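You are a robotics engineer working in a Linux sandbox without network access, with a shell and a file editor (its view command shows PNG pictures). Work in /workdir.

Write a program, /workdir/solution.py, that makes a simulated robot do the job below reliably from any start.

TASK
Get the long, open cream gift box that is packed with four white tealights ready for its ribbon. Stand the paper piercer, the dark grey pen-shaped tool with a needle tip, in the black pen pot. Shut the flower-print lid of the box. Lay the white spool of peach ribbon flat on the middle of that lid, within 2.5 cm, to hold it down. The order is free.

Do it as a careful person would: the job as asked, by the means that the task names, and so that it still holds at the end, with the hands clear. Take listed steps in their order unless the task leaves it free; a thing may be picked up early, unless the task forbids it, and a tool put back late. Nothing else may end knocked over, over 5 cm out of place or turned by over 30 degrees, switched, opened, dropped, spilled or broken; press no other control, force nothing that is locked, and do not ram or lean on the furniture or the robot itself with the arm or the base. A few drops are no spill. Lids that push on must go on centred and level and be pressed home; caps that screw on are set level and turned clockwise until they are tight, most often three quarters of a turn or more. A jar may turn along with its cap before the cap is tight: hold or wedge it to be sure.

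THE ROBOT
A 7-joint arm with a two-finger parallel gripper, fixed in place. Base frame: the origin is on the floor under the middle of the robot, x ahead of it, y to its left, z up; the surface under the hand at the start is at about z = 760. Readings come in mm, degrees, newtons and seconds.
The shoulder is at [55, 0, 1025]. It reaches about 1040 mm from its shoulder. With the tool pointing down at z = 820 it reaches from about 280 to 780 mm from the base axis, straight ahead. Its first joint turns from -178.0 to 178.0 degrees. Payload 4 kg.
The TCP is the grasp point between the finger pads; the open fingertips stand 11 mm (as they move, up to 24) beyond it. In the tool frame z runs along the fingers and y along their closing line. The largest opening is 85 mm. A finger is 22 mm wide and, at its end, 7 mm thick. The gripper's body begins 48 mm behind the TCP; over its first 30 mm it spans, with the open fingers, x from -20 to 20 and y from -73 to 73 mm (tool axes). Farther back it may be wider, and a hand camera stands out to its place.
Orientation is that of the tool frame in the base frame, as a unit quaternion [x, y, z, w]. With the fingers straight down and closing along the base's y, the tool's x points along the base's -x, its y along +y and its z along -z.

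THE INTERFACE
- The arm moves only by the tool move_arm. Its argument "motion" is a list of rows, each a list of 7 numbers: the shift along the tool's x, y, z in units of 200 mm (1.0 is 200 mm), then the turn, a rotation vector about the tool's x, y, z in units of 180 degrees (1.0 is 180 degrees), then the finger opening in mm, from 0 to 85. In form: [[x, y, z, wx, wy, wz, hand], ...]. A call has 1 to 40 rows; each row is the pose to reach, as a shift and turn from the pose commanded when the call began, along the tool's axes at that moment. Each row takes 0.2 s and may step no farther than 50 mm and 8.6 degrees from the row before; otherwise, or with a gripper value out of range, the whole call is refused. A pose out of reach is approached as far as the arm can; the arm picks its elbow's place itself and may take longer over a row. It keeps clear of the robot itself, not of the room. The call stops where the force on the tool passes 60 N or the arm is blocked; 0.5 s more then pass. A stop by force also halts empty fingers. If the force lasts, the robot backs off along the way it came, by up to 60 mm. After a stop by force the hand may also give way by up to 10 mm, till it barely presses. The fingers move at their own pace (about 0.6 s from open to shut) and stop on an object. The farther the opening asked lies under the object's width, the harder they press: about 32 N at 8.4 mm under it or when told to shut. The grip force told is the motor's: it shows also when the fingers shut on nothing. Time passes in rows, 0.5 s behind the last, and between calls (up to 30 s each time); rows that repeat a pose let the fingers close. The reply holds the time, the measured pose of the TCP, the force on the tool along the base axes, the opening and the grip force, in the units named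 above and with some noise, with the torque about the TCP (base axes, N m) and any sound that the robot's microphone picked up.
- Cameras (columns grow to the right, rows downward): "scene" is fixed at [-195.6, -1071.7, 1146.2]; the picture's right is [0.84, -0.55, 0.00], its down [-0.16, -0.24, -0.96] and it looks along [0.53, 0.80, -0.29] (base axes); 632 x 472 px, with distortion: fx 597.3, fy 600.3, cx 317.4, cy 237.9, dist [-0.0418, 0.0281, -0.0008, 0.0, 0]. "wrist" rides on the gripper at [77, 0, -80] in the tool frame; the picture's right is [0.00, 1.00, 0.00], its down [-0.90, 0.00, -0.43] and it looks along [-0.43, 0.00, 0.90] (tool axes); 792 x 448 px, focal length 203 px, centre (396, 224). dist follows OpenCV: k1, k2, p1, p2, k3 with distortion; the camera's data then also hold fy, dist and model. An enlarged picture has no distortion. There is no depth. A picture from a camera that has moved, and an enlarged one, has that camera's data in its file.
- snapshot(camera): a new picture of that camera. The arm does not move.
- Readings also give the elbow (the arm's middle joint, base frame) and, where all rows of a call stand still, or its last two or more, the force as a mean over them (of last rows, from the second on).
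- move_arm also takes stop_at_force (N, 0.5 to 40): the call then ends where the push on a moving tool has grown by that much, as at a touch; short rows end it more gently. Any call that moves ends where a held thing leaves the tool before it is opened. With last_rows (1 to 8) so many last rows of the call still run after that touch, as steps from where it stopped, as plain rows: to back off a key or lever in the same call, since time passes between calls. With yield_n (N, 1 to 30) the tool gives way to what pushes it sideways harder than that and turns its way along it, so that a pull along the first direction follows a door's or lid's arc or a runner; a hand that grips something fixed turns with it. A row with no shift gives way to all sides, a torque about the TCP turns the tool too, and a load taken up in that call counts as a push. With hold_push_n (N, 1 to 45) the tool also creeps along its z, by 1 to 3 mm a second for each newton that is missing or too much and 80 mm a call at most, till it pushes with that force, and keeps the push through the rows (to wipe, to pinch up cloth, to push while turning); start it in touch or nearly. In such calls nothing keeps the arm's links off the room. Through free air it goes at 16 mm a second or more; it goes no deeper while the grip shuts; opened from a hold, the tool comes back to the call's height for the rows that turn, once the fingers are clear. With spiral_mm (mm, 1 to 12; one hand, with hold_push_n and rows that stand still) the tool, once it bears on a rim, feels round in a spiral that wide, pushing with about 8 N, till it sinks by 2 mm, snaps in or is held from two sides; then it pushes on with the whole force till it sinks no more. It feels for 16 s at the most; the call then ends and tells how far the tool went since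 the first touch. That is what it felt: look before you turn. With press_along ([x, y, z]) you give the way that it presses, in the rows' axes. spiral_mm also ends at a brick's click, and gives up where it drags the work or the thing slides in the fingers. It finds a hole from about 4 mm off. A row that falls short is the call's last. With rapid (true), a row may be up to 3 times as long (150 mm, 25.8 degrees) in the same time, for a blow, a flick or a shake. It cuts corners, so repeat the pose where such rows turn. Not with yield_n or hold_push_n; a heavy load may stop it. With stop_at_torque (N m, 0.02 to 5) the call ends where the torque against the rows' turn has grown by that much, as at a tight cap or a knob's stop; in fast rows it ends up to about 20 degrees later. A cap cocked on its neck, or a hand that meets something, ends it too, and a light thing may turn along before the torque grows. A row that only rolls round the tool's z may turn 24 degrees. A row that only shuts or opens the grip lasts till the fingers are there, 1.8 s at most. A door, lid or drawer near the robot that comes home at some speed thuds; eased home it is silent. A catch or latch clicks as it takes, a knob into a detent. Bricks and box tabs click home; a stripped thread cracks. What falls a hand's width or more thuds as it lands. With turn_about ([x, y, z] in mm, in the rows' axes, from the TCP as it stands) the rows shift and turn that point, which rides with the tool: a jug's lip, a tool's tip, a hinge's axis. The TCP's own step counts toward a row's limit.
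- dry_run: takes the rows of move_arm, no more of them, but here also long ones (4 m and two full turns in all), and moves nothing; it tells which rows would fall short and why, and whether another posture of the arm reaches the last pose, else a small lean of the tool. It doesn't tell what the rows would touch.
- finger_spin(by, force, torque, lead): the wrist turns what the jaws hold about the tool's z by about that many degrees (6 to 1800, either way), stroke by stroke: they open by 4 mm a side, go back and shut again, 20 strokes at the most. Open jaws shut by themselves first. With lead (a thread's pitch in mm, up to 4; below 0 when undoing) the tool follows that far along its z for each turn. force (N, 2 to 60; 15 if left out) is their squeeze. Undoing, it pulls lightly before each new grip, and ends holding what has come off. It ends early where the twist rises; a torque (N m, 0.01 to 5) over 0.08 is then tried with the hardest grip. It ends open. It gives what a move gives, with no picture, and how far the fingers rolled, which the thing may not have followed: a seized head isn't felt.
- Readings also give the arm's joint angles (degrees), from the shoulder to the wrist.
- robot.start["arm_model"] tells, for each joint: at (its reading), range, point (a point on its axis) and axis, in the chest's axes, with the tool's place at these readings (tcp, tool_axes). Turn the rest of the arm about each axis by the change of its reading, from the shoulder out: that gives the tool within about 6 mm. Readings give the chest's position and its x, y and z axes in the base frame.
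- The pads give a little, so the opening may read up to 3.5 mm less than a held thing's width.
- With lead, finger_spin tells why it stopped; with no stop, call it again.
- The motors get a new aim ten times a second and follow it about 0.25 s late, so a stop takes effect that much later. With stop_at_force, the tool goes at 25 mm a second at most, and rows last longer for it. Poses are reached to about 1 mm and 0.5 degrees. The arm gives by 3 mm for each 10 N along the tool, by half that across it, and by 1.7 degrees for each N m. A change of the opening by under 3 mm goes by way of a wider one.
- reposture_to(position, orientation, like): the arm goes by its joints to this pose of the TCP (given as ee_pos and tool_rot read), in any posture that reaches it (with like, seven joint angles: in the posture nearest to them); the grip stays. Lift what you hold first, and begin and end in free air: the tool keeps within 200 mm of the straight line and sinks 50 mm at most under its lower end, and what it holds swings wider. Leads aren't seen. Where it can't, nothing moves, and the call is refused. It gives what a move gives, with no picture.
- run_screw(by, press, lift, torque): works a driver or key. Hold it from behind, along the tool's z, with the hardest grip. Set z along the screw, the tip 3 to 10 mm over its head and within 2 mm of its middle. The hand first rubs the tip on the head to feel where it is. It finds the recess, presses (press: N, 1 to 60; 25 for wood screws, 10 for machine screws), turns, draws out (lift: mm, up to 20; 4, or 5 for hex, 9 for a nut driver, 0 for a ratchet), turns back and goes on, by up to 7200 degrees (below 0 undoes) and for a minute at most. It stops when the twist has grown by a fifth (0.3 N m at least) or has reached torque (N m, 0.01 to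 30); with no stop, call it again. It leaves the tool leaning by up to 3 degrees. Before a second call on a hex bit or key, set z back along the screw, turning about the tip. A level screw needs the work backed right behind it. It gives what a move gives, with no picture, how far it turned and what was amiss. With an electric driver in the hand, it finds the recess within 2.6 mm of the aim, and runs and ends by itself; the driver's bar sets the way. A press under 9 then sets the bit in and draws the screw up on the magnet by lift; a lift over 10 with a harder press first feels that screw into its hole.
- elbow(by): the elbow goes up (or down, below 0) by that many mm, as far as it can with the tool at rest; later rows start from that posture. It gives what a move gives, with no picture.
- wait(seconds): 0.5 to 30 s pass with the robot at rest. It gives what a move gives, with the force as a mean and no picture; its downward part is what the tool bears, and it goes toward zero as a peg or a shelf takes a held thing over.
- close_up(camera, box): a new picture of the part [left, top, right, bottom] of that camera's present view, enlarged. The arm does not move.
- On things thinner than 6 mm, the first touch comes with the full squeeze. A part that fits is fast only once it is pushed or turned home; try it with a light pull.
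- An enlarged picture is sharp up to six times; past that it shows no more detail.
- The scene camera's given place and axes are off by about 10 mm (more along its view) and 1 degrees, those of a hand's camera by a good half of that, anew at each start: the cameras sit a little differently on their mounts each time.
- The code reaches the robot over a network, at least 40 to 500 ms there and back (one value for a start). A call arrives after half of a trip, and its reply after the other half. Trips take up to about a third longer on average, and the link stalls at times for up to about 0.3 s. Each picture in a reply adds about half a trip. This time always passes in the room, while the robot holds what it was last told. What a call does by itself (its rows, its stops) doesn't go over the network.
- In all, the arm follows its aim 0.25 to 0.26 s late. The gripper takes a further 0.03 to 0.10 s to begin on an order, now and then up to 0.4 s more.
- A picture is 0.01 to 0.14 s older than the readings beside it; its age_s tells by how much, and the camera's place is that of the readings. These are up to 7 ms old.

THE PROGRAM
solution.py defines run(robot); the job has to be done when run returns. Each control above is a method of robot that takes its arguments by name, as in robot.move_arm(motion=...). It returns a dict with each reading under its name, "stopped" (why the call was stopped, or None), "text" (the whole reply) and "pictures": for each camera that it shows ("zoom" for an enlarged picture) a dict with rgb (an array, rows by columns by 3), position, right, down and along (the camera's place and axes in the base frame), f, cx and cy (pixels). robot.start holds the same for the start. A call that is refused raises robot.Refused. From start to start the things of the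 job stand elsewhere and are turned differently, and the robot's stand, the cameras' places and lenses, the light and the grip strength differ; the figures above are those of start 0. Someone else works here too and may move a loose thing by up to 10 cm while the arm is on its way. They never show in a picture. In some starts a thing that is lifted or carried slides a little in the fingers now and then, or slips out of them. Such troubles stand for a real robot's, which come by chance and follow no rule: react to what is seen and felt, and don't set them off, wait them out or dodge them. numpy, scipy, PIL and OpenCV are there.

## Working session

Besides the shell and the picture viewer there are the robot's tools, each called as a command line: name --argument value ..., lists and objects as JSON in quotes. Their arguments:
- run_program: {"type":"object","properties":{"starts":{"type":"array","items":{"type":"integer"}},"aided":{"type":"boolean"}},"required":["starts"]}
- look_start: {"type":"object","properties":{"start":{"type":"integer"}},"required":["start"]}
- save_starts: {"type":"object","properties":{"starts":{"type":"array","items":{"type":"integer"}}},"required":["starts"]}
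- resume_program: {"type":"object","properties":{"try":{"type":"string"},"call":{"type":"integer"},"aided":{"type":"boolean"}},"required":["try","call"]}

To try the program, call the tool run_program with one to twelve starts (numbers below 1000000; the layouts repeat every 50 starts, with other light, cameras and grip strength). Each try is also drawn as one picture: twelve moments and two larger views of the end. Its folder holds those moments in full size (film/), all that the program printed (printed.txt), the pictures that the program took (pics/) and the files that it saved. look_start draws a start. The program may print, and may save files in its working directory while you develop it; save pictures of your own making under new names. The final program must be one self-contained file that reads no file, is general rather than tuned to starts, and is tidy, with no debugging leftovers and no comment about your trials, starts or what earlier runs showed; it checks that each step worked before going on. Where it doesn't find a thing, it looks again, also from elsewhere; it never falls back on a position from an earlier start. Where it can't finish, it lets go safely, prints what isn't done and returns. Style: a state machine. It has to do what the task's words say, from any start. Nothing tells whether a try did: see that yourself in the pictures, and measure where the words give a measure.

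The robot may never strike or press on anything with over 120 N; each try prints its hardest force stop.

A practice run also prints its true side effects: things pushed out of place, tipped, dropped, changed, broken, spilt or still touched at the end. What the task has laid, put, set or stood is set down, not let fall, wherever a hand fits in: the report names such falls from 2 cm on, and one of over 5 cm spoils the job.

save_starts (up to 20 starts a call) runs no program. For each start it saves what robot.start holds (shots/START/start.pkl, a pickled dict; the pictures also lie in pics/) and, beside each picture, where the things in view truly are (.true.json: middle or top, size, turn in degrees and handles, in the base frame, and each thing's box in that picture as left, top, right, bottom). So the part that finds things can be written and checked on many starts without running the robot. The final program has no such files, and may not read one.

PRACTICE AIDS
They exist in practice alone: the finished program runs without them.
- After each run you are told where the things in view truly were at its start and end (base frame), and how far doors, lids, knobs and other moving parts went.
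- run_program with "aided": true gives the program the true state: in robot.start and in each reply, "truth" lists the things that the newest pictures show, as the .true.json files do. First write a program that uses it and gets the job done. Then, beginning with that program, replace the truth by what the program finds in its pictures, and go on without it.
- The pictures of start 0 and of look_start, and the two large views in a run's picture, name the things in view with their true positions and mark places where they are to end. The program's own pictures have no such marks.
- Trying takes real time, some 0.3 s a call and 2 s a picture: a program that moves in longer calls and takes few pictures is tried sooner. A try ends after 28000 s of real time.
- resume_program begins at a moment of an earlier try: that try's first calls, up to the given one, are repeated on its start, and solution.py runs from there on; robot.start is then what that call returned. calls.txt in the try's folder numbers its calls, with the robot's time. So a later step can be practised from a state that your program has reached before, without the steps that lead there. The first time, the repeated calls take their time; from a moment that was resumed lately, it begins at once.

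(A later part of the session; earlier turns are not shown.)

run_program --starts '[1,4]'

```text
start 1: the program ran to its end; ended at 432 s after 210 calls; force stops 0; side effects: pen pot pen1 was pushed out of place; picture: runs/018_start1/film.png
truly, at the start (base frame, mm): paper piercer middle [365.0, -670.0, 770.0], turned -109.0 degrees; pen pot top [91.0, -441.0, 764.0], turned 13.0 degrees; flowered gift box lid middle [361.0, -583.0, 806.0], turned to 110.0 degrees (shut 0.0, open 135.0); peach ribbon spool middle [496.0, -478.0, 766.0], turned 38.0 degrees; chipboard tag middle [541.0, -329.0, 761.0], turned -127.0 degrees; score board middle [710.0, -209.0, 767.0], turned -135.0 degrees; chipboard tag middle [601.0, -375.0, 761.0], turned -141.0 degrees
truly, at the end (base frame, mm): paper piercer middle [105.0, -429.0, 826.0], turned 22.0 degrees; pen pot top [92.0, -440.0, 764.0], turned 13.0 degrees; flowered gift box lid middle [337.0, -566.0, 784.0], turned to -0.0 degrees (shut 0.0, open 135.0); peach ribbon spool middle [335.0, -571.0, 791.0], turned 124.0 degrees; pencil middle [100.0, -410.0, 849.0], turned -104.0 degrees; pen middle [111.0, -461.0, 835.0], turned 129.0 degrees; pencil middle [83.0, -471.0, 850.0], turned 79.0 degrees; pen middle [100.0, -446.0, 823.0], turned -152.0 degrees; pen middle [73.0, -419.0, 835.0], turned -53.0 degrees; marker pen middle [75.0, -442.0, 831.0], turned 117.0 degrees; pen pot middle [92.0, -440.0, 809.0], turned 13.0 degrees; ribbon middle [337.0, -570.0, 791.0], its own corners [[369.0, -565.0, 796.0], [369.0, -565.0, 787.0], [335.0, -534.0, 787.0], [336.0, -533.0, 796.0]], 15% lying open; flowered gift box middle [339.0, -568.0, 774.0], turned -124.0 degrees; grid pad middle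 [334.0, -684.0, 762.0], turned -135.0 degrees; bone folder middle [228.0, -732.0, 768.0], turned 167.0 degrees; chipboard tag middle [541.0, -329.0, 761.0], turned -127.0 degrees
truly, parts that move: flowered gift box lid turns from 0 (shut) to 135 (open) degrees: 110 at the start, -0 to 110 on the way, -0 at the end; press crank turns from 0 (shut) to 360 (open) degrees: -0 at the start, -0 to -0 on the way, -0 at the end; top desk pedestal drawer slides from 0 (shut) to 455 (open) mm: 0 at the start, 0 to 0 on the way, 0 at the end
While laying the spool on the lid: the shut box is no longer where it was.
While laying the spool on the lid: the shut box is no longer where it was.
The box is ready for its ribbon.

start 4: the program ran to its end; ended at 824 s after 452 calls; force stops 0; side effects: pen pot pen6 was pushed out of place; picture: runs/018_start4/film.png
truly, at the start (base frame, mm): paper piercer middle [365.0, -600.0, 770.0], turned -109.0 degrees; pen pot top [202.0, -361.0, 764.0], turned -80.0 degrees; flowered gift box lid middle [361.0, -512.0, 806.0], turned to 110.0 degrees (shut 0.0, open 135.0); peach ribbon spool middle [467.0, -551.0, 771.0], turned -135.0 degrees; pencil middle [171.0, -351.0, 849.0], turned -18.0 degrees; pen middle [180.0, -381.0, 835.0], turned 40.0 degrees; pen middle [206.0, -389.0, 835.0], turned 102.0 degrees; marker pen middle [201.0, -345.0, 831.0], turned 27.0 degrees; pencil middle [232.0, -372.0, 849.0], turned 161.0 degrees; pen middle [224.0, -344.0, 835.0], turned -144.0 degrees; pen pot middle [202.0, -361.0, 809.0], turned -80.0 degrees
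truly, at the end (base frame, mm): paper piercer middle [189.0, -364.0, 830.0], turned -149.0 degrees; pen pot top [200.0, -363.0, 764.0], turned -80.0 degrees; flowered gift box lid middle [337.0, -496.0, 784.0], turned to -0.0 degrees (shut 0.0, open 135.0); peach ribbon spool middle [478.0, -548.0, 771.0], turned -134.0 degrees; pencil middle [228.0, -376.0, 850.0], turned 141.0 degrees; pen middle [205.0, -390.0, 835.0], turned 112.0 degrees; pen middle [222.0, -345.0, 835.0], turned -144.0 degrees; pencil middle [189.0, -343.0, 838.0], turned -110.0 degrees; marker pen middle [199.0, -346.0, 831.0], turned 26.0 degrees; pen middle [199.0, -373.0, 823.0], turned 21.0 degrees; pen pot middle [200.0, -363.0, 809.0], turned -80.0 degrees; flowered gift box middle [339.0, -497.0, 774.0], turned -124.0 degrees; grid pad middle [334.0, -614.0, 762.0], turned -135.0 degrees; ribbon middle [476.0, -548.0, 771.0], its own corners [[465.0, -516.0, 776.0], [465.0, -516.0, 767.0], [441.0, -555.0, 767.0], [441.0, -555.0, 776.0]], 14% lying open; bone folder middle [228.0, -661.0, 768.0], turned 167.0 degrees; bead pot lid middle [578.0, -496.0, 784.0], turned -135.0 degrees
truly, parts that move: flowered gift box lid turns from 0 (shut) to 135 (open) degrees: 110 at the start, -0 to 110 on the way, -0 at the end; top desk pedestal drawer slides from 0 (shut) to 455 (open) mm: 0 at the start, 0 to 0 on the way, 0 at the end
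While laying the spool on the lid: the shut box is no longer where it was.
While laying the spool on the lid: the shut box is no longer where it was.
While laying the spool on the lid: the shut box is no longer where it was.
While laying the spool on the lid: the shut box is no longer where it was.
While laying the spool on the lid: the shut box is no longer where it was.
While laying the spool on the lid: the shut box is no longer where it was.
While laying the spool on the lid: the shut box is no longer where it was.
While laying the spool on the lid: the shut box is no longer where it was.
While laying the spool on the lid: the shut box is no longer where it was.
While laying the spool on the lid: the shut box is no longer where it was.
Not done: laying the spool on the lid.
```

```bash
cd /workdir && cut -c1-170 runs/018_start1/trace.txt | grep -v ' pic$' | head -260
```

```text
-- survey
1 move 25 t 5.6 [487.1, -141.3, 1070.0] F [-1.1, -0.1, 0.5] w 85.2 [-20, 12, -2, 89, 1, 69, 0] 
2 repo 0 t 6.5 [487.1, -141.2, 1070.3] F [-0.9, 0.4, 0.6] w 85.2 [-20, 12, -2, 89, 1, 69, 0] 
3 move 9 t 8.9 [482.3, 74.8, 1156.7] F [0.0, 0.2, 0.4] w 85.2 [-5, 0, -15, 90, 0, 68, 0] 
5 move 10 t 11.9 [446.6, -181.2, 1154.9] F [-0.2, 0.2, -0.5] w 85.2 [-22, 0, 4, 91, -1, 68, 1] 
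7 move 10 t 14.7 [271.9, -369.8, 1155.2] F [0.1, 0.1, 0.0] w 85.2 [-38, -1, 22, 92, 0, 68, 0] 
9 move 10 t 17.6 [21.0, -425.9, 1155.7] F [0.1, -0.2, -0.4] w 85.2 [-55, -2, 40, 92, 1, 68, 0] 
      search [<gift box/open_box [940.8, 63.7, 763.0] h135.0 L0.26>] 1.3s
      search [<gift box/open_box [343.8, -572.3, 763.0] h55.0 L0.69>] 1.2s
      search [<gift box/open_box [340.8, -572.3, 763.0] h55.0 L0.75>] 1.3s
      search [<gift box/open_box [337.8, -575.3, 763.0] h55.0 L0.63>] 1.2s
11 move 15 t 26.5 [190.8, -553.4, 997.3] F [-0.4, -0.4, 0.0] w 85.2 [-73, 37, 23, 67, -28, 80, 95] 
13 move 9 t 29.2 [281.2, -450.9, 995.6] F [0.0, -0.1, 1.0] w 85.2 [-35, 22, 41, 96, -20, 54, 18] 
15 move 9 t 31.8 [423.9, -444.2, 995.5] F [-0.7, 0.0, 0.2] w 85.2 [-16, 45, 59, 67, -25, 79, -59] 
      calibrate True 0.7s
17 move 12 t 35.5 [250.9, -386.6, 1156.9] F [0.3, 0.3, 0.1] w 85.2 [-5, -2, 57, 92, 3, 67, -2] 
      search [<paper pad/pad [332.8, -685.3, 760.0] h45.0 L0.71>] 0.3s
      refine <paper pad/pad [332.7, -683.7, 760.0] h44.8 L0.76> 0.0s
      search [<pen pot/pot_foot [92.3, -439.8, 763.0] h0.0 L0.73> <pen pot/pot_foot [264.8, -869.8, 763.0] h0.0 L0.52> <pen pot/pot_foot [857.3, -64.8, 763.0] h0.0 L0.48>
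19 move 24 t 41.7 [163.1, -416.1, 992.2] F [0.9, 1.7, -0.4] w 85.2 [-29, 33, 78, 98, -37, 77, -92] 
21 move 27 t 47.9 [56.0, -413.9, 991.9] F [0.2, 0.4, -0.1] w 85.2 [-65, 20, 31, 96, -7, 69, 77] 
23 move 19 t 52.5 [126.3, -409.6, 991.9] F [0.1, 1.5, -0.7] w 85.2 [-42, 26, 61, 96, -26, 75, -42] 
      search [<pen pot/pot_rim [91.3, -438.8, 763.0] h0.0 L0.52>] 0.0s
      refine <pen pot/pot_rim [90.7, -439.7, 759.5] h0.0 L0.67> 0.0s
-- shut_lid
      search [<gift box/open_box [338.3, -566.3, 763.0] h55.0 L0.72> <gift box/open_box [623.3, -781.3, 763.0] h10.0 L0.37> <gift box/open_box [875.8, -463.8, 763.0] h45.
      search [<gift box/shut_box [368.3, -593.8, 763.0] h55.0 L0.53> <gift box/shut_box [630.8, 336.2, 763.0] h0.0 L0.50> <gift box/shut_box [463.3, 13.7, 763.0] h45.0 L0
25 move 14 t 68.9 [323.8, -472.9, 885.5] F [0.2, 0.5, 0.0] w 85.2 [-23, 39, 47, 98, -21, 39, -30] 
27 move 8 t 71.3 [345.4, -499.6, 896.0] F [-0.2, -0.2, -0.7] w 85.2 [-46, 39, 25, 82, -20, 55, 15] 
29 move 3 t 72.7 [282.1, -530.7, 896.7] F [-1.1, -0.1, 1.5] w 85.2 [-52, 39, 26, 82, -21, 55, 16] 
      search [<gift box/open_box [338.3, -566.3, 763.0] h55.0 L0.82>] 0.7s
      refine <gift box/open_box [338.3, -567.0, 763.2] h55.5 L0.79> 0.2s
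      search [<gift box/shut_box [370.3, -590.3, 763.0] h55.0 L0.49>] 0.7s
      refine <gift box/shut_box [370.7, -589.7, 761.3] h55.5 L0.39> 0.2s
      calibrate True 0.4s
      refine <gift box/open_box [338.3, -567.0, 762.7] h55.6 L0.79> 0.1s
      lid_evidence -0.025 0.0s
      lid_evidence 0.122 0.0s
31 move 6 t 77.0 [389.3, -605.2, 879.8] F [-0.3, 0.3, -0.7] w 0.0 [-57, 58, 17, 43, -17, 76, 35] 
32 move 10 t 79.6 [391.0, -603.2, 834.6] F [-0.4, -0.5, -0.5] w 0.0 [-56, 60, 18, 48, -19, 70, 36] 
33 move 23 t 85.5 [338.3, -565.6, 814.9] F [0.4, -0.1, -0.1] w 0.0 [-57, 53, 16, 68, -19, 58, 42] 
34 move 6 t 87.4 [337.3, -565.6, 809.6] F [-0.7, 0.0, 0.7] w 0.0 [-58, 54, 16, 68, -19, 57, 43] stopped in row 6: the force on the tool changed by as much a
35 move 3 t 88.6 [337.2, -565.6, 809.6] F [-0.6, 0.0, 0.5] w 0.0 [-58, 54, 16, 68, -19, 57, 43] 
36 move 8 t 90.8 [337.8, -567.0, 859.8] F [-0.6, -0.9, 0.2] w 0.0 [-57, 50, 17, 65, -18, 63, 42] 
-- check_lid
37 move 13 t 94.0 [324.5, -471.1, 887.4] F [0.1, 0.1, 0.3] w 84.8 [-22, 39, 48, 99, -22, 40, -30] 
39 move 8 t 96.4 [346.5, -500.5, 898.3] F [-0.7, -0.1, -0.2] w 84.8 [-46, 39, 26, 82, -20, 56, 15] 
41 move 3 t 97.8 [284.2, -531.7, 896.8] F [-0.6, -0.3, 0.0] w 84.8 [-52, 40, 27, 82, -22, 56, 16] 
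      search [<gift box/open_box [306.3, -543.0, 763.2] h55.0 L0.20>] 0.7s
      refine <gift box/open_box [307.2, -542.4, 762.8] h55.6 L0.19> 0.2s
      search [<gift box/shut_box [338.3, -567.0, 763.2] h55.0 L0.76>] 0.7s
      refine <gift box/shut_box [338.3, -567.5, 761.4] h55.6 L0.75> 0.2s
-- measure_pot
43 move 23 t 104.9 [166.1, -418.2, 999.0] F [0.8, 0.4, -0.3] w 84.8 [-33, 26, 70, 100, -36, 71, -93] 
45 move 27 t 111.1 [47.9, -411.2, 997.4] F [-0.2, -0.2, 0.2] w 84.8 [-67, 20, 25, 93, 1, 72, 70] 
47 move 19 t 115.7 [129.7, -406.4, 997.8] F [-0.3, -0.4, -0.7] w 84.8 [-51, 25, 53, 94, -28, 79, -42] 
      search [<pen pot/pot_rim [91.7, -438.7, 759.5] h0.0 L0.57>] 0.0s
      refine <pen pot/pot_rim [90.9, -439.5, 759.6] h0.0 L0.64> 0.0s
49 move 16 t 119.8 [172.5, -319.1, 999.2] F [0.2, 1.4, 0.5] w 84.8 [-43, 10, 31, 106, -4, 69, 30] 
51 move 8 t 122.2 [87.2, -295.5, 997.2] F [0.0, 0.1, -0.9] w 84.8 [-50, 2, 33, 114, 3, 65, 70] 
53 move 29 t 128.9 [160.6, -329.2, 1009.0] F [-0.5, -1.7, 0.6] w 84.8 [-30, 3, 54, 113, -13, 61, -116] 
55 move 10 t 131.8 [72.4, -296.3, 999.6] F [0.5, 0.5, 0.1] w 84.8 [-38, 2, 57, 114, -6, 66, -64] 
57 move 8 t 134.2 [-6.3, -331.5, 999.8] F [0.5, 0.1, 0.2] w 84.8 [-55, 14, 60, 106, -14, 72, -6] 
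      refine <pen pot/pot_rim [90.5, -439.1, 759.7] h0.0 L0.44> 0.1s
      plan_insertions [<tilt 50 pos [121.0, -432.0, 890.0] head 190 room 2.0> <tilt 60 pos [127.0, -431.0, 895.0] head 180 room 1.8> <tilt 50 pos [129.0, -431.0, 890.0] h
-- find_piercer
      search [<paper piercer/piercer [360.8, -678.8, 763.0] h70.0 L0.80> <paper piercer/piercer [555.8, -748.8, 763.0] h45.0 L0.75> <paper piercer/piercer [625.8, -678.8,
59 move 24 t 150.3 [338.3, -572.5, 870.4] F [0.1, 0.1, 0.0] w 84.8 [-30, 50, 46, 84, -22, 40, -34] 
61 move 8 t 152.7 [367.0, -600.0, 879.7] F [0.4, -0.4, -0.3] w 84.8 [-52, 48, 22, 67, -21, 54, 13] 
63 move 3 t 154.1 [304.5, -628.8, 880.7] F [1.2, 0.8, 0.3] w 84.8 [-58, 49, 23, 67, -22, 54, 13] 
      search [<paper piercer/piercer [442.8, -662.8, 763.0] h75.0 L0.86>] 0.6s
      refine <paper piercer/piercer [445.9, -657.8, 761.1] h75.2 L0.88> 0.1s
      needle_end [0.062 75.210] 0.0s
-- shift_piercer
      plan_top_grip [[444.8, -662.1, 791.1] ..] 0.0s
      plan_staging <paper piercer/piercer [362.8, -374.3, 760.0] h225.0 L0.00> 0.5s
65 move 9 t 158.3 [444.6, -661.4, 836.8] F [0.1, 0.6, 0.4] w 24.1 [-49, 72, 35, 26, -23, 76, -43] 
      refine <paper piercer/piercer [447.1, -656.1, 765.0] h75.2 L0.93> 0.0s
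67 move 8 t 160.8 [443.4, -662.6, 800.8] F [0.6, 0.7, -0.1] w 24.1 [-48, 73, 35, 29, -23, 71, -43] 
68 move 7 t 162.7 [444.4, -662.3, 790.9] F [-0.4, -1.0, 0.2] w 24.1 [-48, 74, 34, 29, -23, 70, -43] stopped in row 7: the force on the tool changed by as much a
69 move 3 t 164.1 [444.3, -662.4, 791.3] F [0.5, 0.0, 1.6] w 10.5 [-48, 74, 35, 29, -23, 70, -43] 
70 move 26 t 169.9 [365.5, -372.5, 806.1] F [-0.1, 0.4, 0.8] w 10.5 [-73, 45, -21, 94, 0, 46, 102] 
71 move 11 t 172.6 [365.7, -371.5, 786.3] F [0.0, 0.9, 0.2] w 10.5 [-72, 46, -20, 95, -1, 44, 104] stopped in row 10: the force on the tool changed by as much 
72 move 3 t 174.0 [366.7, -371.0, 786.5] F [-0.2, 1.3, -0.2] w 24.4 [-72, 46, -20, 95, -1, 44, 104] 
73 move 8 t 176.2 [366.0, -370.6, 837.0] F [0.4, -0.5, -0.4] w 24.4 [-73, 41, -20, 93, -2, 50, 103] 
-- find_piercer
74 move 27 t 182.2 [361.4, -287.0, 877.5] F [0.1, 0.7, -1.0] w 84.6 [4, 36, 56, 108, -20, 49, -72] 
76 move 20 t 187.0 [324.5, -346.8, 890.4] F [0.3, -0.7, -0.3] w 84.6 [-46, 27, 11, 104, -8, 49, 55] 
78 move 10 t 189.8 [319.1, -333.1, 889.4] F [0.5, -0.4, -0.7] w 84.6 [-29, 27, 32, 107, -17, 49, -7] 
      search [<paper piercer/piercer [362.8, -370.3, 760.0] h45.0 L0.90>] 0.5s
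      refine <paper piercer/piercer [363.0, -371.5, 758.1] h45.0 L0.91> 0.1s
      needle_end [0.157 224.972] 0.0s
-- take_piercer
80 move 18 t 194.9 [397.8, -334.9, 827.8] F [0.5, -1.0, -0.2] w 24.1 [16, 72, 67, 90, -14, 60, -95] 
      refine <paper piercer/piercer [361.5, -373.8, 760.0] h224.7 L0.94> 0.0s
82 move 7 t 197.1 [399.8, -335.1, 793.9] F [-0.2, 0.2, -0.1] w 24.1 [15, 75, 65, 89, -16, 58, -96] 
83 move 7 t 199.0 [398.9, -336.0, 783.5] F [0.0, 0.8, 0.2] w 24.1 [14, 76, 64, 89, -17, 57, -97] stopped in row 6: the force on the tool changed by as much a
84 move 3 t 200.4 [398.9, -336.0, 783.7] F [0.6, -0.2, 1.2] w 9.6 [14, 76, 64, 89, -17, 57, -97] 
      slip_mark 53 0.0s
86 move 12 t 203.6 [398.3, -336.3, 895.2] F [-0.1, -0.6, -0.2] w 9.6 [-15, 38, 49, 95, -32, 62, -62] 
      slip_mark 52 0.0s
88 move 35 t 211.4 [120.1, -431.6, 1074.4] F [0.6, 0.4, -0.9] w 9.6 [-38, 27, 26, 85, 31, 86, 67] 
      slip_mark 51 0.0s
-- stand_piercer
      refine <pen pot/pot_rim [89.0, -439.8, 760.0] h0.0 L0.48> 0.0s
91 move 31 t 218.6 [120.5, -432.3, 920.8] F [0.2, 0.0, 0.5] w 9.6 [-40, 39, 24, 97, 30, 66, 54] 
92 move 14 t 220.9 [119.5, -431.4, 903.9] F [0.0, 0.1, 0.0] w 9.6 [-40, 40, 24, 98, 30, 64, 53] stopped in row 9: the force on the tool changed by as much a
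93 move 2 t 221.9 [121.2, -431.8, 913.7] F [-0.7, -0.2, -0.3] w 9.6 [-40, 40, 24, 98, 30, 65, 54] 
94 move 2 t 222.9 [126.2, -432.0, 913.9] F [0.1, 0.7, 0.2] w 9.6 [-39, 40, 24, 97, 29, 66, 54] 
95 move 11 t 224.4 [126.2, -431.9, 909.5] F [0.9, -0.4, -0.3] w 9.6 [-39, 40, 24, 97, 29, 66, 53] stopped in row 4: the force on the tool changed by as much a
96 move 2 t 225.4 [126.1, -431.5, 919.9] F [0.0, 0.5, 0.4] w 9.6 [-39, 39, 24, 97, 30, 66, 53] 
97 move 4 t 226.8 [114.6, -432.4, 920.4] F [0.3, 0.5, -0.7] w 9.6 [-40, 38, 24, 98, 30, 65, 54] 
98 move 14 t 229.8 [115.7, -432.1, 897.1] F [0.6, -0.9, -0.5] w 9.6 [-40, 41, 24, 99, 30, 62, 52] stopped in row 12: the force on the tool changed by as much 
      refine <pen pot/pot_rim [86.7, -440.6, 760.0] h0.0 L0.35> 0.0s
100 move 3 t 231.4 [115.7, -432.3, 897.2] F [0.5, 0.3, 0.0] w 14.5 [-40, 41, 24, 99, 30, 63, 52] 
101 move 15 t 235.0 [117.5, -431.6, 996.4] F [-0.5, 0.3, 0.0] w 14.5 [-39, 32, 25, 93, 31, 76, 60] 
-- check_pot
102 move 36 t 242.8 [167.2, -419.4, 998.2] F [0.0, 0.1, -0.8] w 84.7 [-30, 30, 77, 100, -40, 75, -89] 
104 move 27 t 249.0 [47.0, -411.2, 997.5] F [-0.4, 0.5, -0.1] w 84.7 [-64, 21, 30, 94, -1, 72, 72] 
106 move 19 t 253.6 [130.7, -406.9, 999.0] F [-0.8, -0.9, 0.8] w 84.7 [-48, 27, 58, 93, -30, 81, -39] 
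      search [<pen pot/pot_rim [91.9, -438.5, 759.6] h0.0 L0.57>] 0.0s
      refine <pen pot/pot_rim [91.3, -439.4, 759.3] h0.0 L0.65> 0.0s
      search [<paper piercer/piercer [-30.7, -443.4, 760.0] h45.0 L0.40>] 0.7s
      refine <paper piercer/piercer [-30.6, -440.5, 756.0] h46.6 L0.00> 0.1s
-- find_spool
108 move 13 t 257.8 [137.8, -443.0, 1070.2] F [-0.1, 1.0, 0.0] w 84.7 [-44, 14, 47, 90, -13, 70, 13] 
109 repo 0 t 260.6 [136.7, -443.5, 1069.9] F [0.3, -0.7, 0.1] w 84.7 [-78, 12, 3, 89, -1, 69, 1] 
110 move 5 t 262.3 [220.4, -399.6, 1153.4] F [0.7, -0.8, -0.3] w 84.7 [-70, 0, -2, 91, 0, 67, 0] 
      search [<paper pad/pad [334.7, -681.7, 760.0] h45.0 L0.67>] 0.3s
      refine <paper pad/pad [332.8, -683.7, 760.0] h44.8 L0.76> 0.1s
      search [<ribbon spool/spool [492.8, -476.8, 763.0] h0.0 L0.70> <ribbon spool/spool [77.8, -1001.8, 763.0] h0.0 L0.44> <ribbon spool/spool [545.3, -801.8, 763.0] h0.
112 move 14 t 266.9 [454.1, -389.1, 884.0] F [0.4, 0.8, 0.8] w 84.7 [-37, 34, -1, 95, 25, 41, -69] 
114 move 8 t 269.3 [480.9, -409.6, 895.7] F [-0.2, -0.7, -0.4] w 84.7 [-58, 42, -24, 78, 20, 56, -15] 
116 move 3 t 270.7 [430.7, -457.5, 894.2] F [0.2, 0.3, 0.3] w 84.7 [-63, 42, -22, 78, 19, 55, -13] 
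      search [<ribbon spool/spool [494.8, -476.8, 763.0] h0.0 L0.87>] 0.0s
      refine <ribbon spool/spool [495.0, -477.4, 758.3] h0.0 L0.91> 0.1s
-- take_spool
      away_from_pad None 0.0s
      plan_spool_grip SpoolGrip(heading=250, tilt=0, twist=0.0, shift=0.0) 0.2s
118 move 12 t 274.2 [502.0, -451.3, 823.6] F [-0.1, -0.4, 0.7] w 84.7 [-48, 56, -7, 59, 6, 66, -68] 
      refine <ribbon spool/spool [494.7, -477.2, 760.0] h0.0 L0.89> 0.0s
120 move 10 t 277.0 [504.9, -451.5, 777.1] F [-1.0, -0.3, 0.6] w 84.7 [-49, 59, -8, 60, 8, 61, -69] 
121 move 7 t 279.0 [494.0, -477.7, 777.3] F [-0.8, 0.0, 0.1] w 84.7 [-51, 61, -7, 57, 7, 63, -66] 
122 move 6 t 281.1 [495.3, -478.3, 770.9] F [-0.7, -0.6, 0.8] w 85.2 [-51, 62, -7, 56, 7, 62, -66] stopped in row 6: the force on the tool changed by as much a
123 move 1 t 281.9 [494.5, -476.6, 771.5] F [0.7, -0.4, 0.1] w 84.7 [-51, 61, -7, 57, 7, 62, -66] 
124 move 3 t 283.3 [494.9, -476.8, 772.4] F [1.2, -0.5, 1.7] w 83.0 [-51, 61, -7, 57, 7, 62, -66] 
125 move 4 t 284.7 [494.6, -477.6, 791.6] F [0.0, 0.1, -0.4] w 83.0 [-51, 60, -7, 56, 7, 64, -66] 
126 wait 0 t 286.8 [494.2, -476.8, 791.5] F [1.2, -0.2, 0.2] w 83.0 [-51, 60, -7, 56, 7, 64, -66] 
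      weight -0.200 0.0s
127 move 3 t 288.0 [494.0, -476.7, 820.0] F [0.0, 0.1, -0.9] w 83.0 [-51, 58, -7, 55, 7, 68, -65] 
-- lay_spool
      plan_laying [SpoolGrip(heading=270, tilt=0, twist=0.0, shift=0.0) [[338.3, -472.5, 825.6] ..]] 0.0s
128 move 9 t 290.4 [338.0, -472.2, 825.9] F [-0.2, -0.4, -0.6] w 83.0 [-67, 46, -13, 82, 11, 54, -39] 
      search [<gift box/shut_box [447.3, -512.5, 765.0] h85.0 L0.36>] 0.2s
      refine <gift box/shut_box [450.7, -511.2, 765.0] h94.1 L-0.01> 0.1s
!! SETBACK the shut box is no longer where it was
-- recover
130 move 9 t 293.3 [496.1, -475.8, 816.4] F [-0.6, -0.4, 0.2] w 83.0 [-50, 58, -7, 55, 6, 67, -66] 
131 move 13 t 296.7 [494.5, -477.0, 772.2] F [0.0, 0.5, 0.2] w 83.0 [-50, 61, -6, 57, 6, 62, -66] stopped in row 13: the force on the tool changed by as much 
132 move 3 t 297.9 [494.5, -477.0, 772.2] F [-0.1, -0.5, 0.3] w 85.2 [-50, 61, -6, 57, 6, 62, -66] 
133 move 8 t 300.1 [494.4, -478.7, 823.6] F [0.1, -0.1, 0.1] w 85.2 [-50, 58, -6, 54, 5, 68, -65] 
134 move 14 t 303.5 [365.1, -330.1, 1068.5] F [-0.8, 0.2, 0.0] w 85.2 [-64, 13, -22, 89, 6, 68, -6] 
135 repo 0 t 305.3 [363.0, -332.6, 1070.2] F [0.4, 0.6, 0.5] w 85.2 [-49, 12, -2, 89, 0, 69, 0] 
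-- shut_lid
136 move 10 t 307.9 [325.1, -471.4, 885.6] F [0.5, -0.2, -0.3] w 85.2 [-39, 34, 20, 98, 7, 38, -55] 
138 move 8 t 310.3 [345.0, -500.5, 896.5] F [0.5, 0.0, 0.7] w 85.2 [-63, 38, -4, 82, 3, 52, -2] 
140 move 3 t 311.7 [282.0, -531.7, 896.5] F [-0.8, -0.4, 0.7] w 85.2 [-70, 38, -4, 81, 3, 53, -2] 
      search [<gift box/open_box [306.3, -543.5, 761.4] h55.0 L0.20>] 0.6s
      refine <gift box/open_box [306.7, -543.2, 762.6] h55.6 L0.19> 0.1s
      search [<gift box/shut_box [338.3, -567.5, 761.4] h55.0 L0.76>] 0.6s
      refine <gift box/shut_box [338.4, -567.6, 761.4] h55.6 L0.75> 0.2s
-- find_spool
142 move 9 t 315.9 [232.9, -413.3, 1068.4] F [-0.4, 1.0, -1.0] w 85.2 [-70, 12, -4, 90, 1, 68, -1] 
143 repo 0 t 317.0 [233.7, -415.2, 1070.6] F [0.1, 0.4, 0.4] w 85.2 [-66, 12, 1, 89, 0, 69, 0] 
144 move 4 t 318.4 [216.8, -399.6, 1155.3] F [0.5, 0.9, -0.9] w 85.2 [-66, 0, 3, 91, 0, 67, 1] 
      search [<paper pad/pad [334.8, -681.7, 760.0] h45.0 L0.67>] 0.3s
      refine <paper pad/pad [332.6, -683.4, 760.0] h44.8 L0.76> 0.1s
146 move 14 t 322.4 [455.9, -387.5, 885.0] F [-0.4, -0.5, 0.1] w 85.2 [-34, 34, 4, 94, 21, 41, -66] 
148 move 8 t 324.7 [481.7, -412.4, 893.0] F [-0.5, 0.5, 0.0] w 85.2 [-55, 42, -19, 78, 16, 55, -11] 
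150 move 3 t 326.1 [433.2, -458.8, 894.2] F [0.2, 0.5, 0.0] w 85.2 [-62, 42, -19, 77, 15, 55, -11] 
      search [<ribbon spool/spool [492.5, -477.0, 763.0] h0.0 L0.86>] 0.0s
      refine <ribbon spool/spool [493.3, -477.4, 758.7] h0.0 L0.91> 0.1s
-- take_spool
      away_from_pad [0.7, 0.7, 0.0] 0.0s
      plan_spool_grip SpoolGrip(heading=209.0, tilt=5, twist=77, shift=34) 1.2s
152 move 17 t 331.8 [515.0, -465.2, 825.1] F [-0.3, -0.1, -0.1] w 85.2 [-40, 59, 8, 51, -2, 72, -105] 
      refine <ribbon spool/spool [493.1, -477.1, 760.0] h0.0 L0.91> 0.0s
154 move 10 t 334.6 [516.8, -464.8, 778.3] F [0.6, 0.2, 0.8] w 85.2 [-40, 63, 8, 52, -3, 67, -106] 
155 move 8 t 336.8 [491.8, -478.1, 777.9] F [0.1, -0.6, -0.4] w 85.2 [-42, 61, 8, 55, -3, 65, -103] 
156 move 6 t 338.9 [492.1, -478.2, 771.6] F [0.2, -0.3, 0.4] w 85.2 [-42, 62, 8, 55, -3, 64, -103] stopped in row 6: the force on the tool changed by as much a
157 move 1 t 339.7 [492.1, -478.3, 771.6] F [-0.3, -0.3, -0.2] w 85.2 [-42, 62, 8, 55, -3, 64, -103] 
158 move 3 t 341.1 [492.3, -478.5, 773.2] F [-0.4, 0.3, 3.0] w 82.7 [-42, 62, 8, 55, -3, 64, -103] 
159 move 20 t 345.7 [518.1, -454.4, 775.1] F [-0.3, 0.1, 0.0] w 82.7 [-48, 58, -10, 64, 14, 54, -39] 
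160 move 12 t 348.8 [542.3, -415.7, 809.5] F [0.3, 0.0, -0.1] w 82.7 [-44, 54, -9, 65, 13, 57, -42] 
161 wait 0 t 350.9 [542.3, -415.2, 809.1] F [0.2, -0.5, -1.0] w 82.7 [-44, 54, -9, 65, 13, 57, -42] 
      weight 1.000 0.0s
162 move 18 t 355.1 [633.2, -266.2, 822.8] F [0.2, 0.6, 0.5] w 82.7 [-27, 54, -8, 64, 12, 60, -58] 
-- lay_spool
      plan_laying [SpoolGrip(heading=249.0, tilt=5, twist=77, shift=34) [[371.9, -480.3, 826.5] ..]] 0.0s
163 move 18 t 359.3 [371.2, -479.3, 823.5] F [-0.3, -0.1, -0.5] w 82.7 [-55, 46, 0, 80, 5, 51, -59] 
      search [<gift box/shut_box [253.4, -508.6, 765.0] h115.0 L0.33>] 0.2s
      refine <gift box/shut_box [262.6, -485.5, 765.0] h144.7 L0.32> 0.1s
!! SETBACK the shut box is no longer where it was
-- recover
165 move 8 t 361.9 [519.2, -456.6, 821.2] F [-0.1, 0.1, -0.1] w 82.7 [-48, 55, -9, 62, 12, 60, -37] 
166 move 13 t 365.4 [518.0, -454.1, 773.3] F [-1.2, 0.0, -0.1] w 82.7 [-48, 58, -10, 64, 13, 54, -38] stopped in row 13: the force on the tool changed by as much 
167 move 3 t 366.7 [518.0, -454.1, 773.3] F [0.9, -0.1, -0.4] w 85.1 [-48, 58, -10, 64, 13, 54, -38] 
168 move 8 t 368.9 [517.5, -455.1, 823.7] F [0.5, -0.6, -0.7] w 85.1 [-48, 55, -10, 62, 12, 60, -37] 
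169 move 13 t 372.1 [379.1, -313.9, 1068.5] F [-0.5, 0.5, -0.9] w 85.1 [-62, 13, -21, 89, 6, 68, -5] 
170 repo 0 t 373.9 [379.8, -316.4, 1070.2] F [-0.1, 0.2, 0.9] w 85.1 [-45, 12, 0, 89, 0, 69, 0] 
-- shut_lid
171 move 10 t 376.5 [322.2, -469.9, 884.2] F [-0.2, -0.9, -0.7] w 85.1 [-38, 34, 22, 98, 5, 37, -53] 
173 move 8 t 378.9 [346.4, -501.2, 895.7] F [0.4, -0.6, -0.3] w 85.1 [-61, 38, -2, 81, 2, 53, -2] 
175 move 3 t 380.3 [281.5, -532.1, 898.0] F [-0.2, 0.1, -0.4] w 85.1 [-68, 38, 0, 81, 0, 53, 0] 
      search [<gift box/open_box [304.4, -545.6, 761.4] h55.0 L0.20>] 0.6s
      refine <gift box/open_box [304.8, -545.7, 762.7] h55.5 L0.18> 0.1s
      search [<gift box/shut_box [338.4, -567.6, 761.4] h55.0 L0.76>] 0.6s
      refine <gift box/shut_box [338.3, -567.5, 762.1] h55.6 L0.74> 0.1s
-- find_spool
177 move 9 t 384.6 [235.8, -414.9, 1070.0] F [-0.9, -0.3, 0.3] w 85.1 [-67, 12, 1, 89, 0, 68, 0] 
178 repo 0 t 385.4 [233.2, -415.2, 1070.2] F [-0.2, -1.0, 0.4] w 85.1 [-67, 12, 1, 89, 0, 68, 0] 
179 move 4 t 386.9 [217.5, -397.8, 1155.2] F [-0.5, 0.7, 0.0] w 85.1 [-67, 0, 2, 91, 0, 68, 1] 
      search [<paper pad/pad [334.6, -681.4, 760.0] h45.0 L0.67>] 0.3s
      refine <paper pad/pad [332.9, -683.8, 760.0] h44.9 L0.77> 0.0s
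181 move 14 t 390.8 [474.1, -366.5, 885.6] F [0.7, 0.5, 0.9] w 85.1 [-32, 34, 2, 94, 23, 41, -68] 
183 move 8 t 393.2 [504.5, -389.4, 894.4] F [0.1, -0.7, 0.8] w 85.1 [-54, 42, -22, 78, 19, 56, -13] 
185 move 3 t 394.6 [454.9, -440.3, 892.9] F [0.4, -0.5, 0.2] w 85.1 [-60, 42, -20, 77, 17, 56, -12] 
      search [<ribbon spool/spool [516.0, -452.1, 763.0] h0.0 L0.88>] 0.0s
      refine <ribbon spool/spool [516.7, -451.7, 758.7] h0.0 L0.91> 0.1s
-- take_spool
      away_from_pad None 0.0s
      plan_spool_grip SpoolGrip(heading=280, tilt=0, twist=0.0, shift=0.0) 0.2s
187 move 8 t 397.2 [512.2, -424.5, 822.9] F [-0.3, -0.7, 0.7] w 85.1 [-48, 55, -12, 62, 11, 64, -43] 
      refine <ribbon spool/spool [516.8, -451.6, 760.0] h0.0 L0.88> 0.0s
189 move 10 t 400.0 [512.7, -423.7, 777.2] F [-0.7, 0.2, -0.3] w 85.1 [-48, 58, -11, 64, 11, 59, -44] 
190 move 8 t 402.2 [515.6, -451.1, 776.9] F [-0.1, 0.1, 0.2] w 85.1 [-49, 61, -11, 58, 11, 62, -41] 
191 move 6 t 404.2 [515.4, -451.3, 771.0] F [0.2, -0.1, 0.9] w 85.1 [-49, 61, -10, 58, 11, 62, -41] stopped in row 6: the force on the tool changed by as much a
192 move 1 t 405.1 [517.3, -451.7, 771.7] F [0.0, 0.2, -0.5] w 85.1 [-49, 61, -10, 58, 11, 62, -41] 
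193 move 3 t 406.5 [517.5, -451.8, 772.4] F [1.0, -0.5, 1.5] w 82.1 [-49, 61, -10, 58, 11, 62, -41] 
194 move 4 t 407.9 [517.6, -454.2, 792.2] F [0.2, -1.1, 0.9] w 82.1 [-49, 60, -11, 56, 10, 64, -40] 
195 wait 0 t 410.0 [517.6, -453.9, 791.7] F [0.8, -0.4, 0.3] w 82.1 [-49, 60, -11, 56, 10, 64, -40] 
      weight -0.300 0.0s
196 move 3 t 411.2 [516.9, -452.1, 821.1] F [-0.9, 0.0, -0.2] w 82.1 [-49, 58, -11, 56, 10, 67, -40] 
-- lay_spool
      plan_laying [SpoolGrip(heading=290, tilt=0, twist=0.0, shift=0.0) [[305.8, -478.2, 825.6] ..]] 0.0s
197 move 12 t 414.2 [305.7, -477.2, 825.5] F [0.1, 0.1, -0.3] w 82.1 [-71, 45, -14, 84, 13, 52, -17] 
      search [<gift box/shut_box [359.3, -536.5, 765.0] h55.0 L0.38>] 0.2s
      refine <gift box/shut_box [336.3, -570.2, 765.0] h55.8 L0.67> 0.1s
199 move 8 t 416.9 [335.2, -571.5, 812.4] F [-0.2, -0.6, -0.1] w 82.1 [-70, 57, -13, 59, 12, 65, -12] 
200 move 11 t 419.2 [334.6, -570.0, 797.5] F [0.0, 0.3, -0.1] w 82.1 [-70, 58, -14, 60, 13, 63, -13] stopped in row 9: the force on the tool changed by as much a
201 move 3 t 420.4 [334.6, -570.0, 797.4] F [0.5, 0.7, -0.4] w 85.1 [-70, 58, -14, 60, 13, 63, -13] 
202 move 6 t 422.2 [327.5, -547.0, 821.3] F [-0.5, 0.0, -0.1] w 85.1 [-71, 53, -14, 66, 13, 62, -14] 
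-- check_spool
203 move 6 t 424.0 [297.9, -486.5, 901.3] F [-0.1, 0.5, -0.4] w 85.1 [-73, 27, -13, 109, 18, 20, -16] 
205 move 4 t 425.6 [346.0, -504.6, 919.5] F [-0.4, 0.1, -0.3] w 85.1 [-71, 39, -18, 78, 14, 58, -11] 
207 move 3 t 427.0 [281.3, -534.0, 917.1] F [-0.9, 0.1, 0.6] w 85.1 [-77, 38, -16, 78, 12, 57, -9] 
      search [<ribbon spool/spool [334.3, -570.2, 785.0] h0.0 L0.92>] 0.0s
      refine <ribbon spool/spool [334.4, -570.2, 784.6] h0.0 L0.91> 0.1s
      search [<gift box/box_ends [337.3, -569.2, 765.0] h55.0 L0.67>] 0.7s
      refine <gift box/box_ends [338.4, -567.6, 761.3] h55.6 L0.67> 0.1s
```

View /workdir/runs/018_start1/film.png

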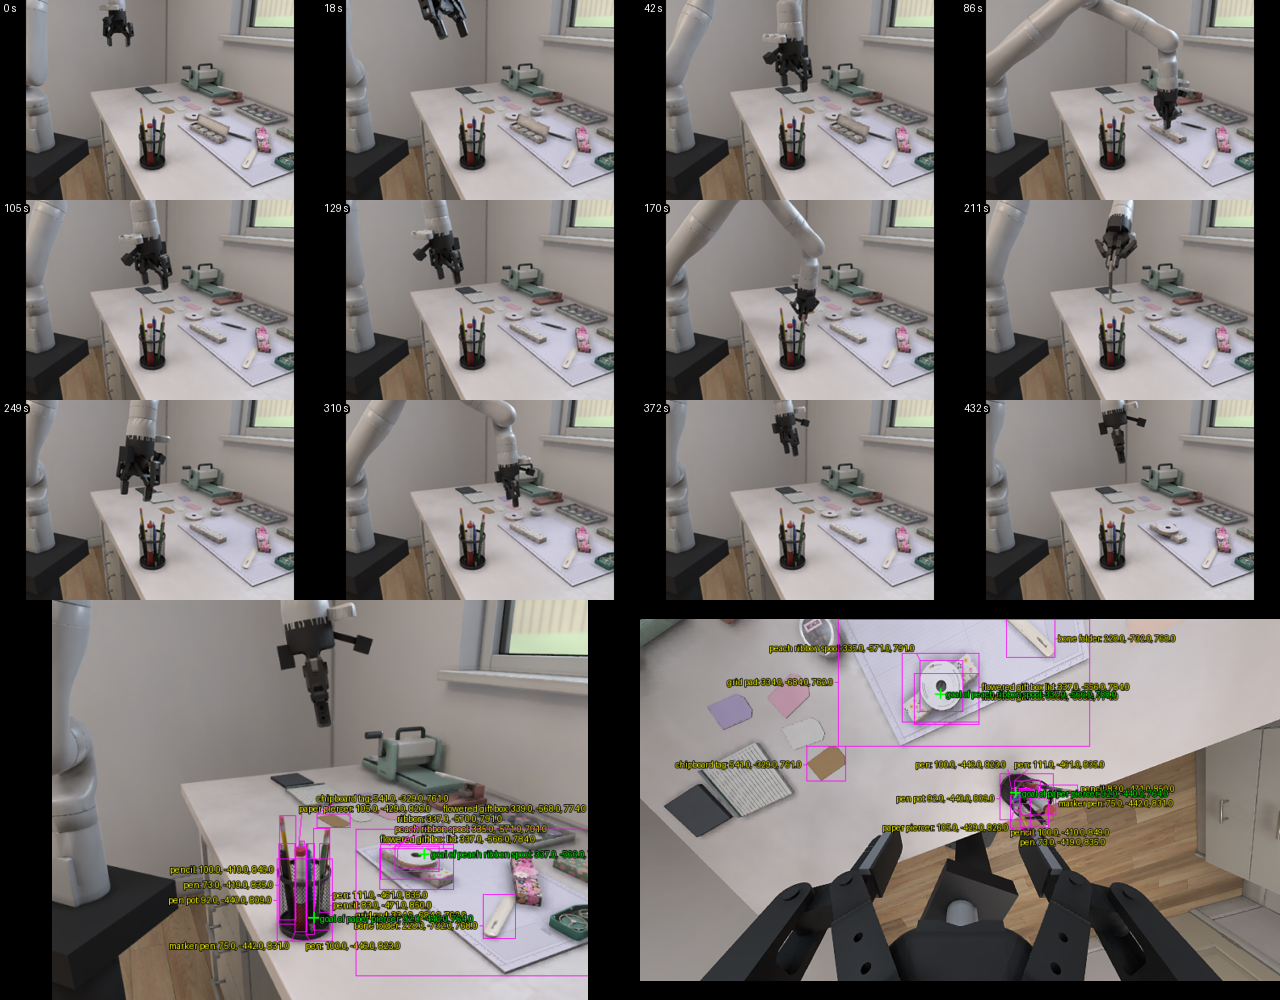

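```bash
cd /workdir && cut -c1-190 runs/018_start4/trace.txt | grep -v ' pic$' | sed -n '/-- measure_pot/,/-- find_spool/p' | head -90; ls runs/018_start4; ls runs/018_start4/film | head -30
```

```text
-- measure_pot
43 move 22 t 108.7 [126.2, -371.6, 997.4] F [-0.4, -0.3, 0.5] w 85.4 [-77, 9, -4, 108, 10, 58, 120] 
45 move 8 t 111.0 [155.9, -348.2, 997.1] F [0.4, -0.4, -0.7] w 85.4 [-65, 13, 2, 102, 9, 70, 61] 
47 move 19 t 115.5 [230.1, -321.0, 996.9] F [-0.8, 0.5, -0.4] w 85.4 [-53, 14, 21, 102, -14, 71, -55] 
      search [<pen pot/pot_rim [203.3, -359.9, 759.5] h0.0 L0.49>] 0.0s
      refine <pen pot/pot_rim [202.1, -360.8, 758.9] h0.0 L0.57> 0.0s
49 move 16 t 119.5 [237.3, -223.8, 1006.7] F [0.0, 0.3, 0.9] w 85.4 [-46, 6, 3, 108, 4, 74, 21] 
51 move 8 t 121.8 [151.8, -227.6, 1006.3] F [-0.1, 0.3, -0.1] w 85.4 [-49, -3, 7, 118, 10, 69, 62] 
53 move 29 t 128.3 [232.9, -234.8, 1007.0] F [0.9, 1.0, 0.6] w 85.4 [-48, -4, 13, 119, -8, 59, -124] 
55 move 9 t 130.9 [143.1, -235.3, 995.8] F [0.3, 0.0, -0.5] w 85.4 [-56, -4, 18, 121, -3, 65, -71] 
57 move 8 t 133.4 [83.6, -292.6, 997.4] F [0.2, 0.2, 0.2] w 85.4 [-61, 4, 28, 113, -4, 68, -20] 
      refine <pen pot/pot_rim [202.5, -359.6, 758.0] h0.0 L0.38> 0.1s
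      plan_insertions [<tilt 50 pos [173.0, -383.0, 890.0] head 40 room 1.9> <tilt 60 pos [174.0, -382.0, 895.0] head 40 room 1.9> <tilt 60 pos [174.0, -382.0, 895.0] head 30 room 1.7>] 3.3s
-- find_piercer
      search [<paper piercer/piercer [363.1, -606.7, 763.0] h70.0 L0.77> <paper piercer/piercer [625.6, -609.2, 763.0] h45.0 L0.72> <paper piercer/piercer [930.6, -381.7, 763.0] h45.0 L0.70>
59 move 18 t 148.0 [324.2, -526.4, 873.3] F [1.1, 0.4, 0.9] w 85.4 [-59, 34, 7, 102, -11, 18, 10] 
61 move 4 t 149.6 [373.6, -542.6, 886.0] F [0.0, -0.1, -0.2] w 85.4 [-55, 45, 10, 70, -8, 58, 6] 
63 move 3 t 150.9 [309.8, -573.5, 886.2] F [0.1, 0.2, 0.8] w 85.4 [-61, 45, 11, 70, -10, 58, 6] 
      search [<paper piercer/piercer [363.1, -608.7, 763.0] h70.0 L0.89>] 0.6s
      refine <paper piercer/piercer [363.2, -608.8, 759.1] h71.7 L0.91> 0.1s
      needle_end [0.182 71.703] 0.0s
-- shift_piercer
      plan_top_grip [[362.3, -611.5, 789.4] ..] 0.1s
      plan_staging <paper piercer/piercer [502.6, -150.7, 760.0] h240.0 L0.00> 0.6s
65 move 10 t 155.1 [361.3, -611.6, 832.9] F [0.1, -0.5, -0.9] w 23.6 [-55, 60, 22, 48, -17, 70, -38] 
      refine <paper piercer/piercer [363.2, -608.4, 765.0] h72.0 L0.93> 0.0s
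67 move 7 t 157.2 [362.0, -610.7, 799.6] F [0.3, -0.4, 0.2] w 23.6 [-54, 62, 21, 50, -17, 66, -38] 
68 move 7 t 159.1 [361.9, -611.4, 789.7] F [1.1, -1.0, -0.2] w 23.6 [-55, 63, 21, 50, -17, 66, -38] stopped in row 7: the force on the tool changed by as much a
69 move 3 t 160.5 [362.0, -611.5, 790.0] F [0.3, -0.2, 0.8] w 10.6 [-55, 63, 21, 50, -17, 66, -37] 
70 move 30 t 167.1 [503.9, -147.6, 801.5] F [0.8, 0.3, 1.0] w 10.6 [-37, 42, -23, 101, 16, 40, 66] 
71 move 11 t 169.5 [503.8, -148.3, 785.1] F [0.5, 0.0, -0.5] w 10.6 [-36, 43, -22, 102, 17, 38, 66] stopped in row 9: the force on the tool changed by as much a
72 move 3 t 170.8 [503.8, -148.2, 785.0] F [0.9, -0.3, 0.1] w 24.4 [-36, 43, -22, 102, 17, 38, 66] 
73 move 8 t 173.0 [503.7, -149.0, 835.4] F [-0.6, 0.2, -0.1] w 24.4 [-38, 38, -25, 100, 15, 45, 68] 
-- find_piercer
74 move 28 t 179.2 [477.1, -78.4, 883.2] F [0.6, -0.5, -0.3] w 84.8 [17, 31, 33, 103, -11, 53, -100] 
76 move 19 t 183.7 [452.7, -122.0, 889.8] F [0.3, 0.2, -0.5] w 84.8 [-21, 24, -4, 108, 1, 46, 23] 
78 move 8 t 186.0 [447.8, -140.8, 890.7] F [-0.5, 0.1, -0.2] w 84.8 [-12, 24, 10, 108, -5, 47, -19] 
      search [<paper piercer/piercer [504.6, -146.7, 760.0] h60.0 L0.91>] 0.5s
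      refine <paper piercer/piercer [505.0, -146.3, 757.0] h60.3 L0.92> 0.1s
      needle_end [0.187 240.274] 0.0s
-- take_piercer
80 move 20 t 191.5 [529.3, -103.4, 828.0] F [0.8, -0.2, -0.1] w 24.1 [31, 66, 45, 74, 2, 77, -119] 
      refine <paper piercer/piercer [504.2, -148.9, 760.0] h240.5 L0.92> 0.0s
82 move 7 t 193.6 [530.0, -101.6, 793.9] F [-0.9, -0.1, -0.1] w 24.1 [30, 69, 44, 73, 1, 75, -121] 
83 move 7 t 195.5 [531.0, -101.4, 783.8] F [1.0, 0.6, 1.0] w 24.1 [30, 70, 43, 72, 1, 75, -121] stopped in row 6: the force on the tool changed by as much a
84 move 3 t 196.8 [531.0, -101.4, 784.0] F [-0.2, 0.1, 0.7] w 9.0 [30, 70, 43, 72, 1, 75, -121] 
      slip_mark 55 0.0s
86 move 12 t 200.1 [530.9, -101.3, 896.1] F [-0.2, 0.0, -0.2] w 9.0 [7, 34, 30, 94, -19, 58, -90] 
      slip_mark 55 0.0s
88 move 31 t 207.0 [172.5, -383.4, 1074.0] F [0.1, 0.2, -0.7] w 9.0 [-80, 34, 28, 75, -40, 114, -34] 
      slip_mark 55 0.0s
-- stand_piercer
      refine <pen pot/pot_rim [205.6, -359.1, 760.0] h0.0 L0.52> 0.0s
91 move 31 t 214.0 [172.2, -383.6, 919.9] F [-0.3, -0.7, -0.2] w 9.0 [-81, 44, 27, 88, -41, 96, -21] 
92 move 14 t 215.8 [173.2, -383.5, 912.6] F [-0.6, 0.3, -0.1] w 9.0 [-80, 44, 26, 88, -41, 95, -20] stopped in row 6: the force on the tool changed by as much a
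93 move 2 t 216.7 [173.1, -383.3, 921.4] F [-1.3, -0.6, 0.3] w 9.0 [-80, 44, 27, 88, -41, 96, -21] 
94 move 2 t 217.7 [176.4, -383.4, 921.5] F [-0.1, -0.8, 0.2] w 9.0 [-80, 44, 26, 88, -41, 96, -21] 
95 move 15 t 219.3 [176.9, -383.7, 914.6] F [0.2, -0.8, 0.0] w 9.0 [-80, 44, 26, 88, -41, 95, -21] stopped in row 5: the force on the tool changed by as much a
96 move 2 t 220.4 [176.7, -383.1, 924.9] F [0.5, 0.2, 0.0] w 9.0 [-80, 44, 26, 87, -41, 96, -21] 
97 move 4 t 221.8 [169.4, -384.2, 924.5] F [0.7, -0.4, 1.0] w 9.0 [-81, 44, 27, 87, -40, 96, -21] 
98 move 16 t 223.9 [168.2, -384.2, 911.3] F [0.7, -0.3, 0.2] w 9.0 [-81, 45, 26, 88, -41, 95, -20] stopped in row 8: the force on the tool changed by as much a
99 move 2 t 224.9 [168.6, -385.1, 921.5] F [0.3, 0.4, 0.7] w 9.0 [-81, 44, 26, 87, -40, 96, -20] 
100 move 3 t 226.0 [173.3, -378.2, 921.6] F [-0.6, -0.5, 0.1] w 9.0 [-80, 43, 26, 89, -40, 95, -20] 
101 move 14 t 228.6 [173.1, -378.3, 900.6] F [1.2, -0.3, 0.1] w 9.0 [-81, 45, 26, 90, -41, 93, -19] stopped in row 10: the force on the tool changed by as much 
      refine <pen pot/pot_rim [202.2, -361.4, 760.0] h0.0 L0.41> 0.0s
103 move 3 t 230.3 [173.1, -378.3, 900.5] F [0.0, -0.6, -0.7] w 14.8 [-81, 45, 26, 90, -41, 93, -19] 
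104 move 15 t 233.9 [173.3, -378.7, 1000.6] F [-0.4, -0.3, 0.1] w 14.8 [-80, 37, 27, 83, -39, 104, -27] 
-- check_pot
105 move 33 t 241.1 [125.6, -371.0, 996.7] F [0.2, -0.5, 0.6] w 84.7 [-76, 8, -4, 108, 11, 58, 119] 
107 move 8 t 243.4 [156.2, -348.1, 995.7] F [-1.1, -0.7, 0.2] w 84.7 [-65, 13, 2, 102, 9, 70, 60] 
109 move 19 t 247.9 [229.8, -322.5, 997.7] F [0.5, 0.8, 0.4] w 85.1 [-53, 14, 21, 102, -14, 71, -55] 
      search [<pen pot/pot_rim [201.1, -361.8, 758.9] h0.0 L0.52>] 0.0s
      refine <pen pot/pot_rim [200.4, -361.9, 758.9] h0.0 L0.57> 0.0s
      search [<paper piercer/piercer [336.4, -465.9, 760.0] h55.0 L0.72>] 0.7s
      refine <paper piercer/piercer [331.5, -457.3, 773.1] h56.1 L0.00> 0.1s
-- find_spool
calls.txt
film
film.png
log.pkl
pics
printed.txt
solution.py
trace.txt
00_0s.png
01_32s.png
02_69s.png
03_109s.png
04_148s.png
05_191s.png
06_248s.png
07_310s.png
08_382s.png
09_532s.png
10_663s.png
11_824s.png
```

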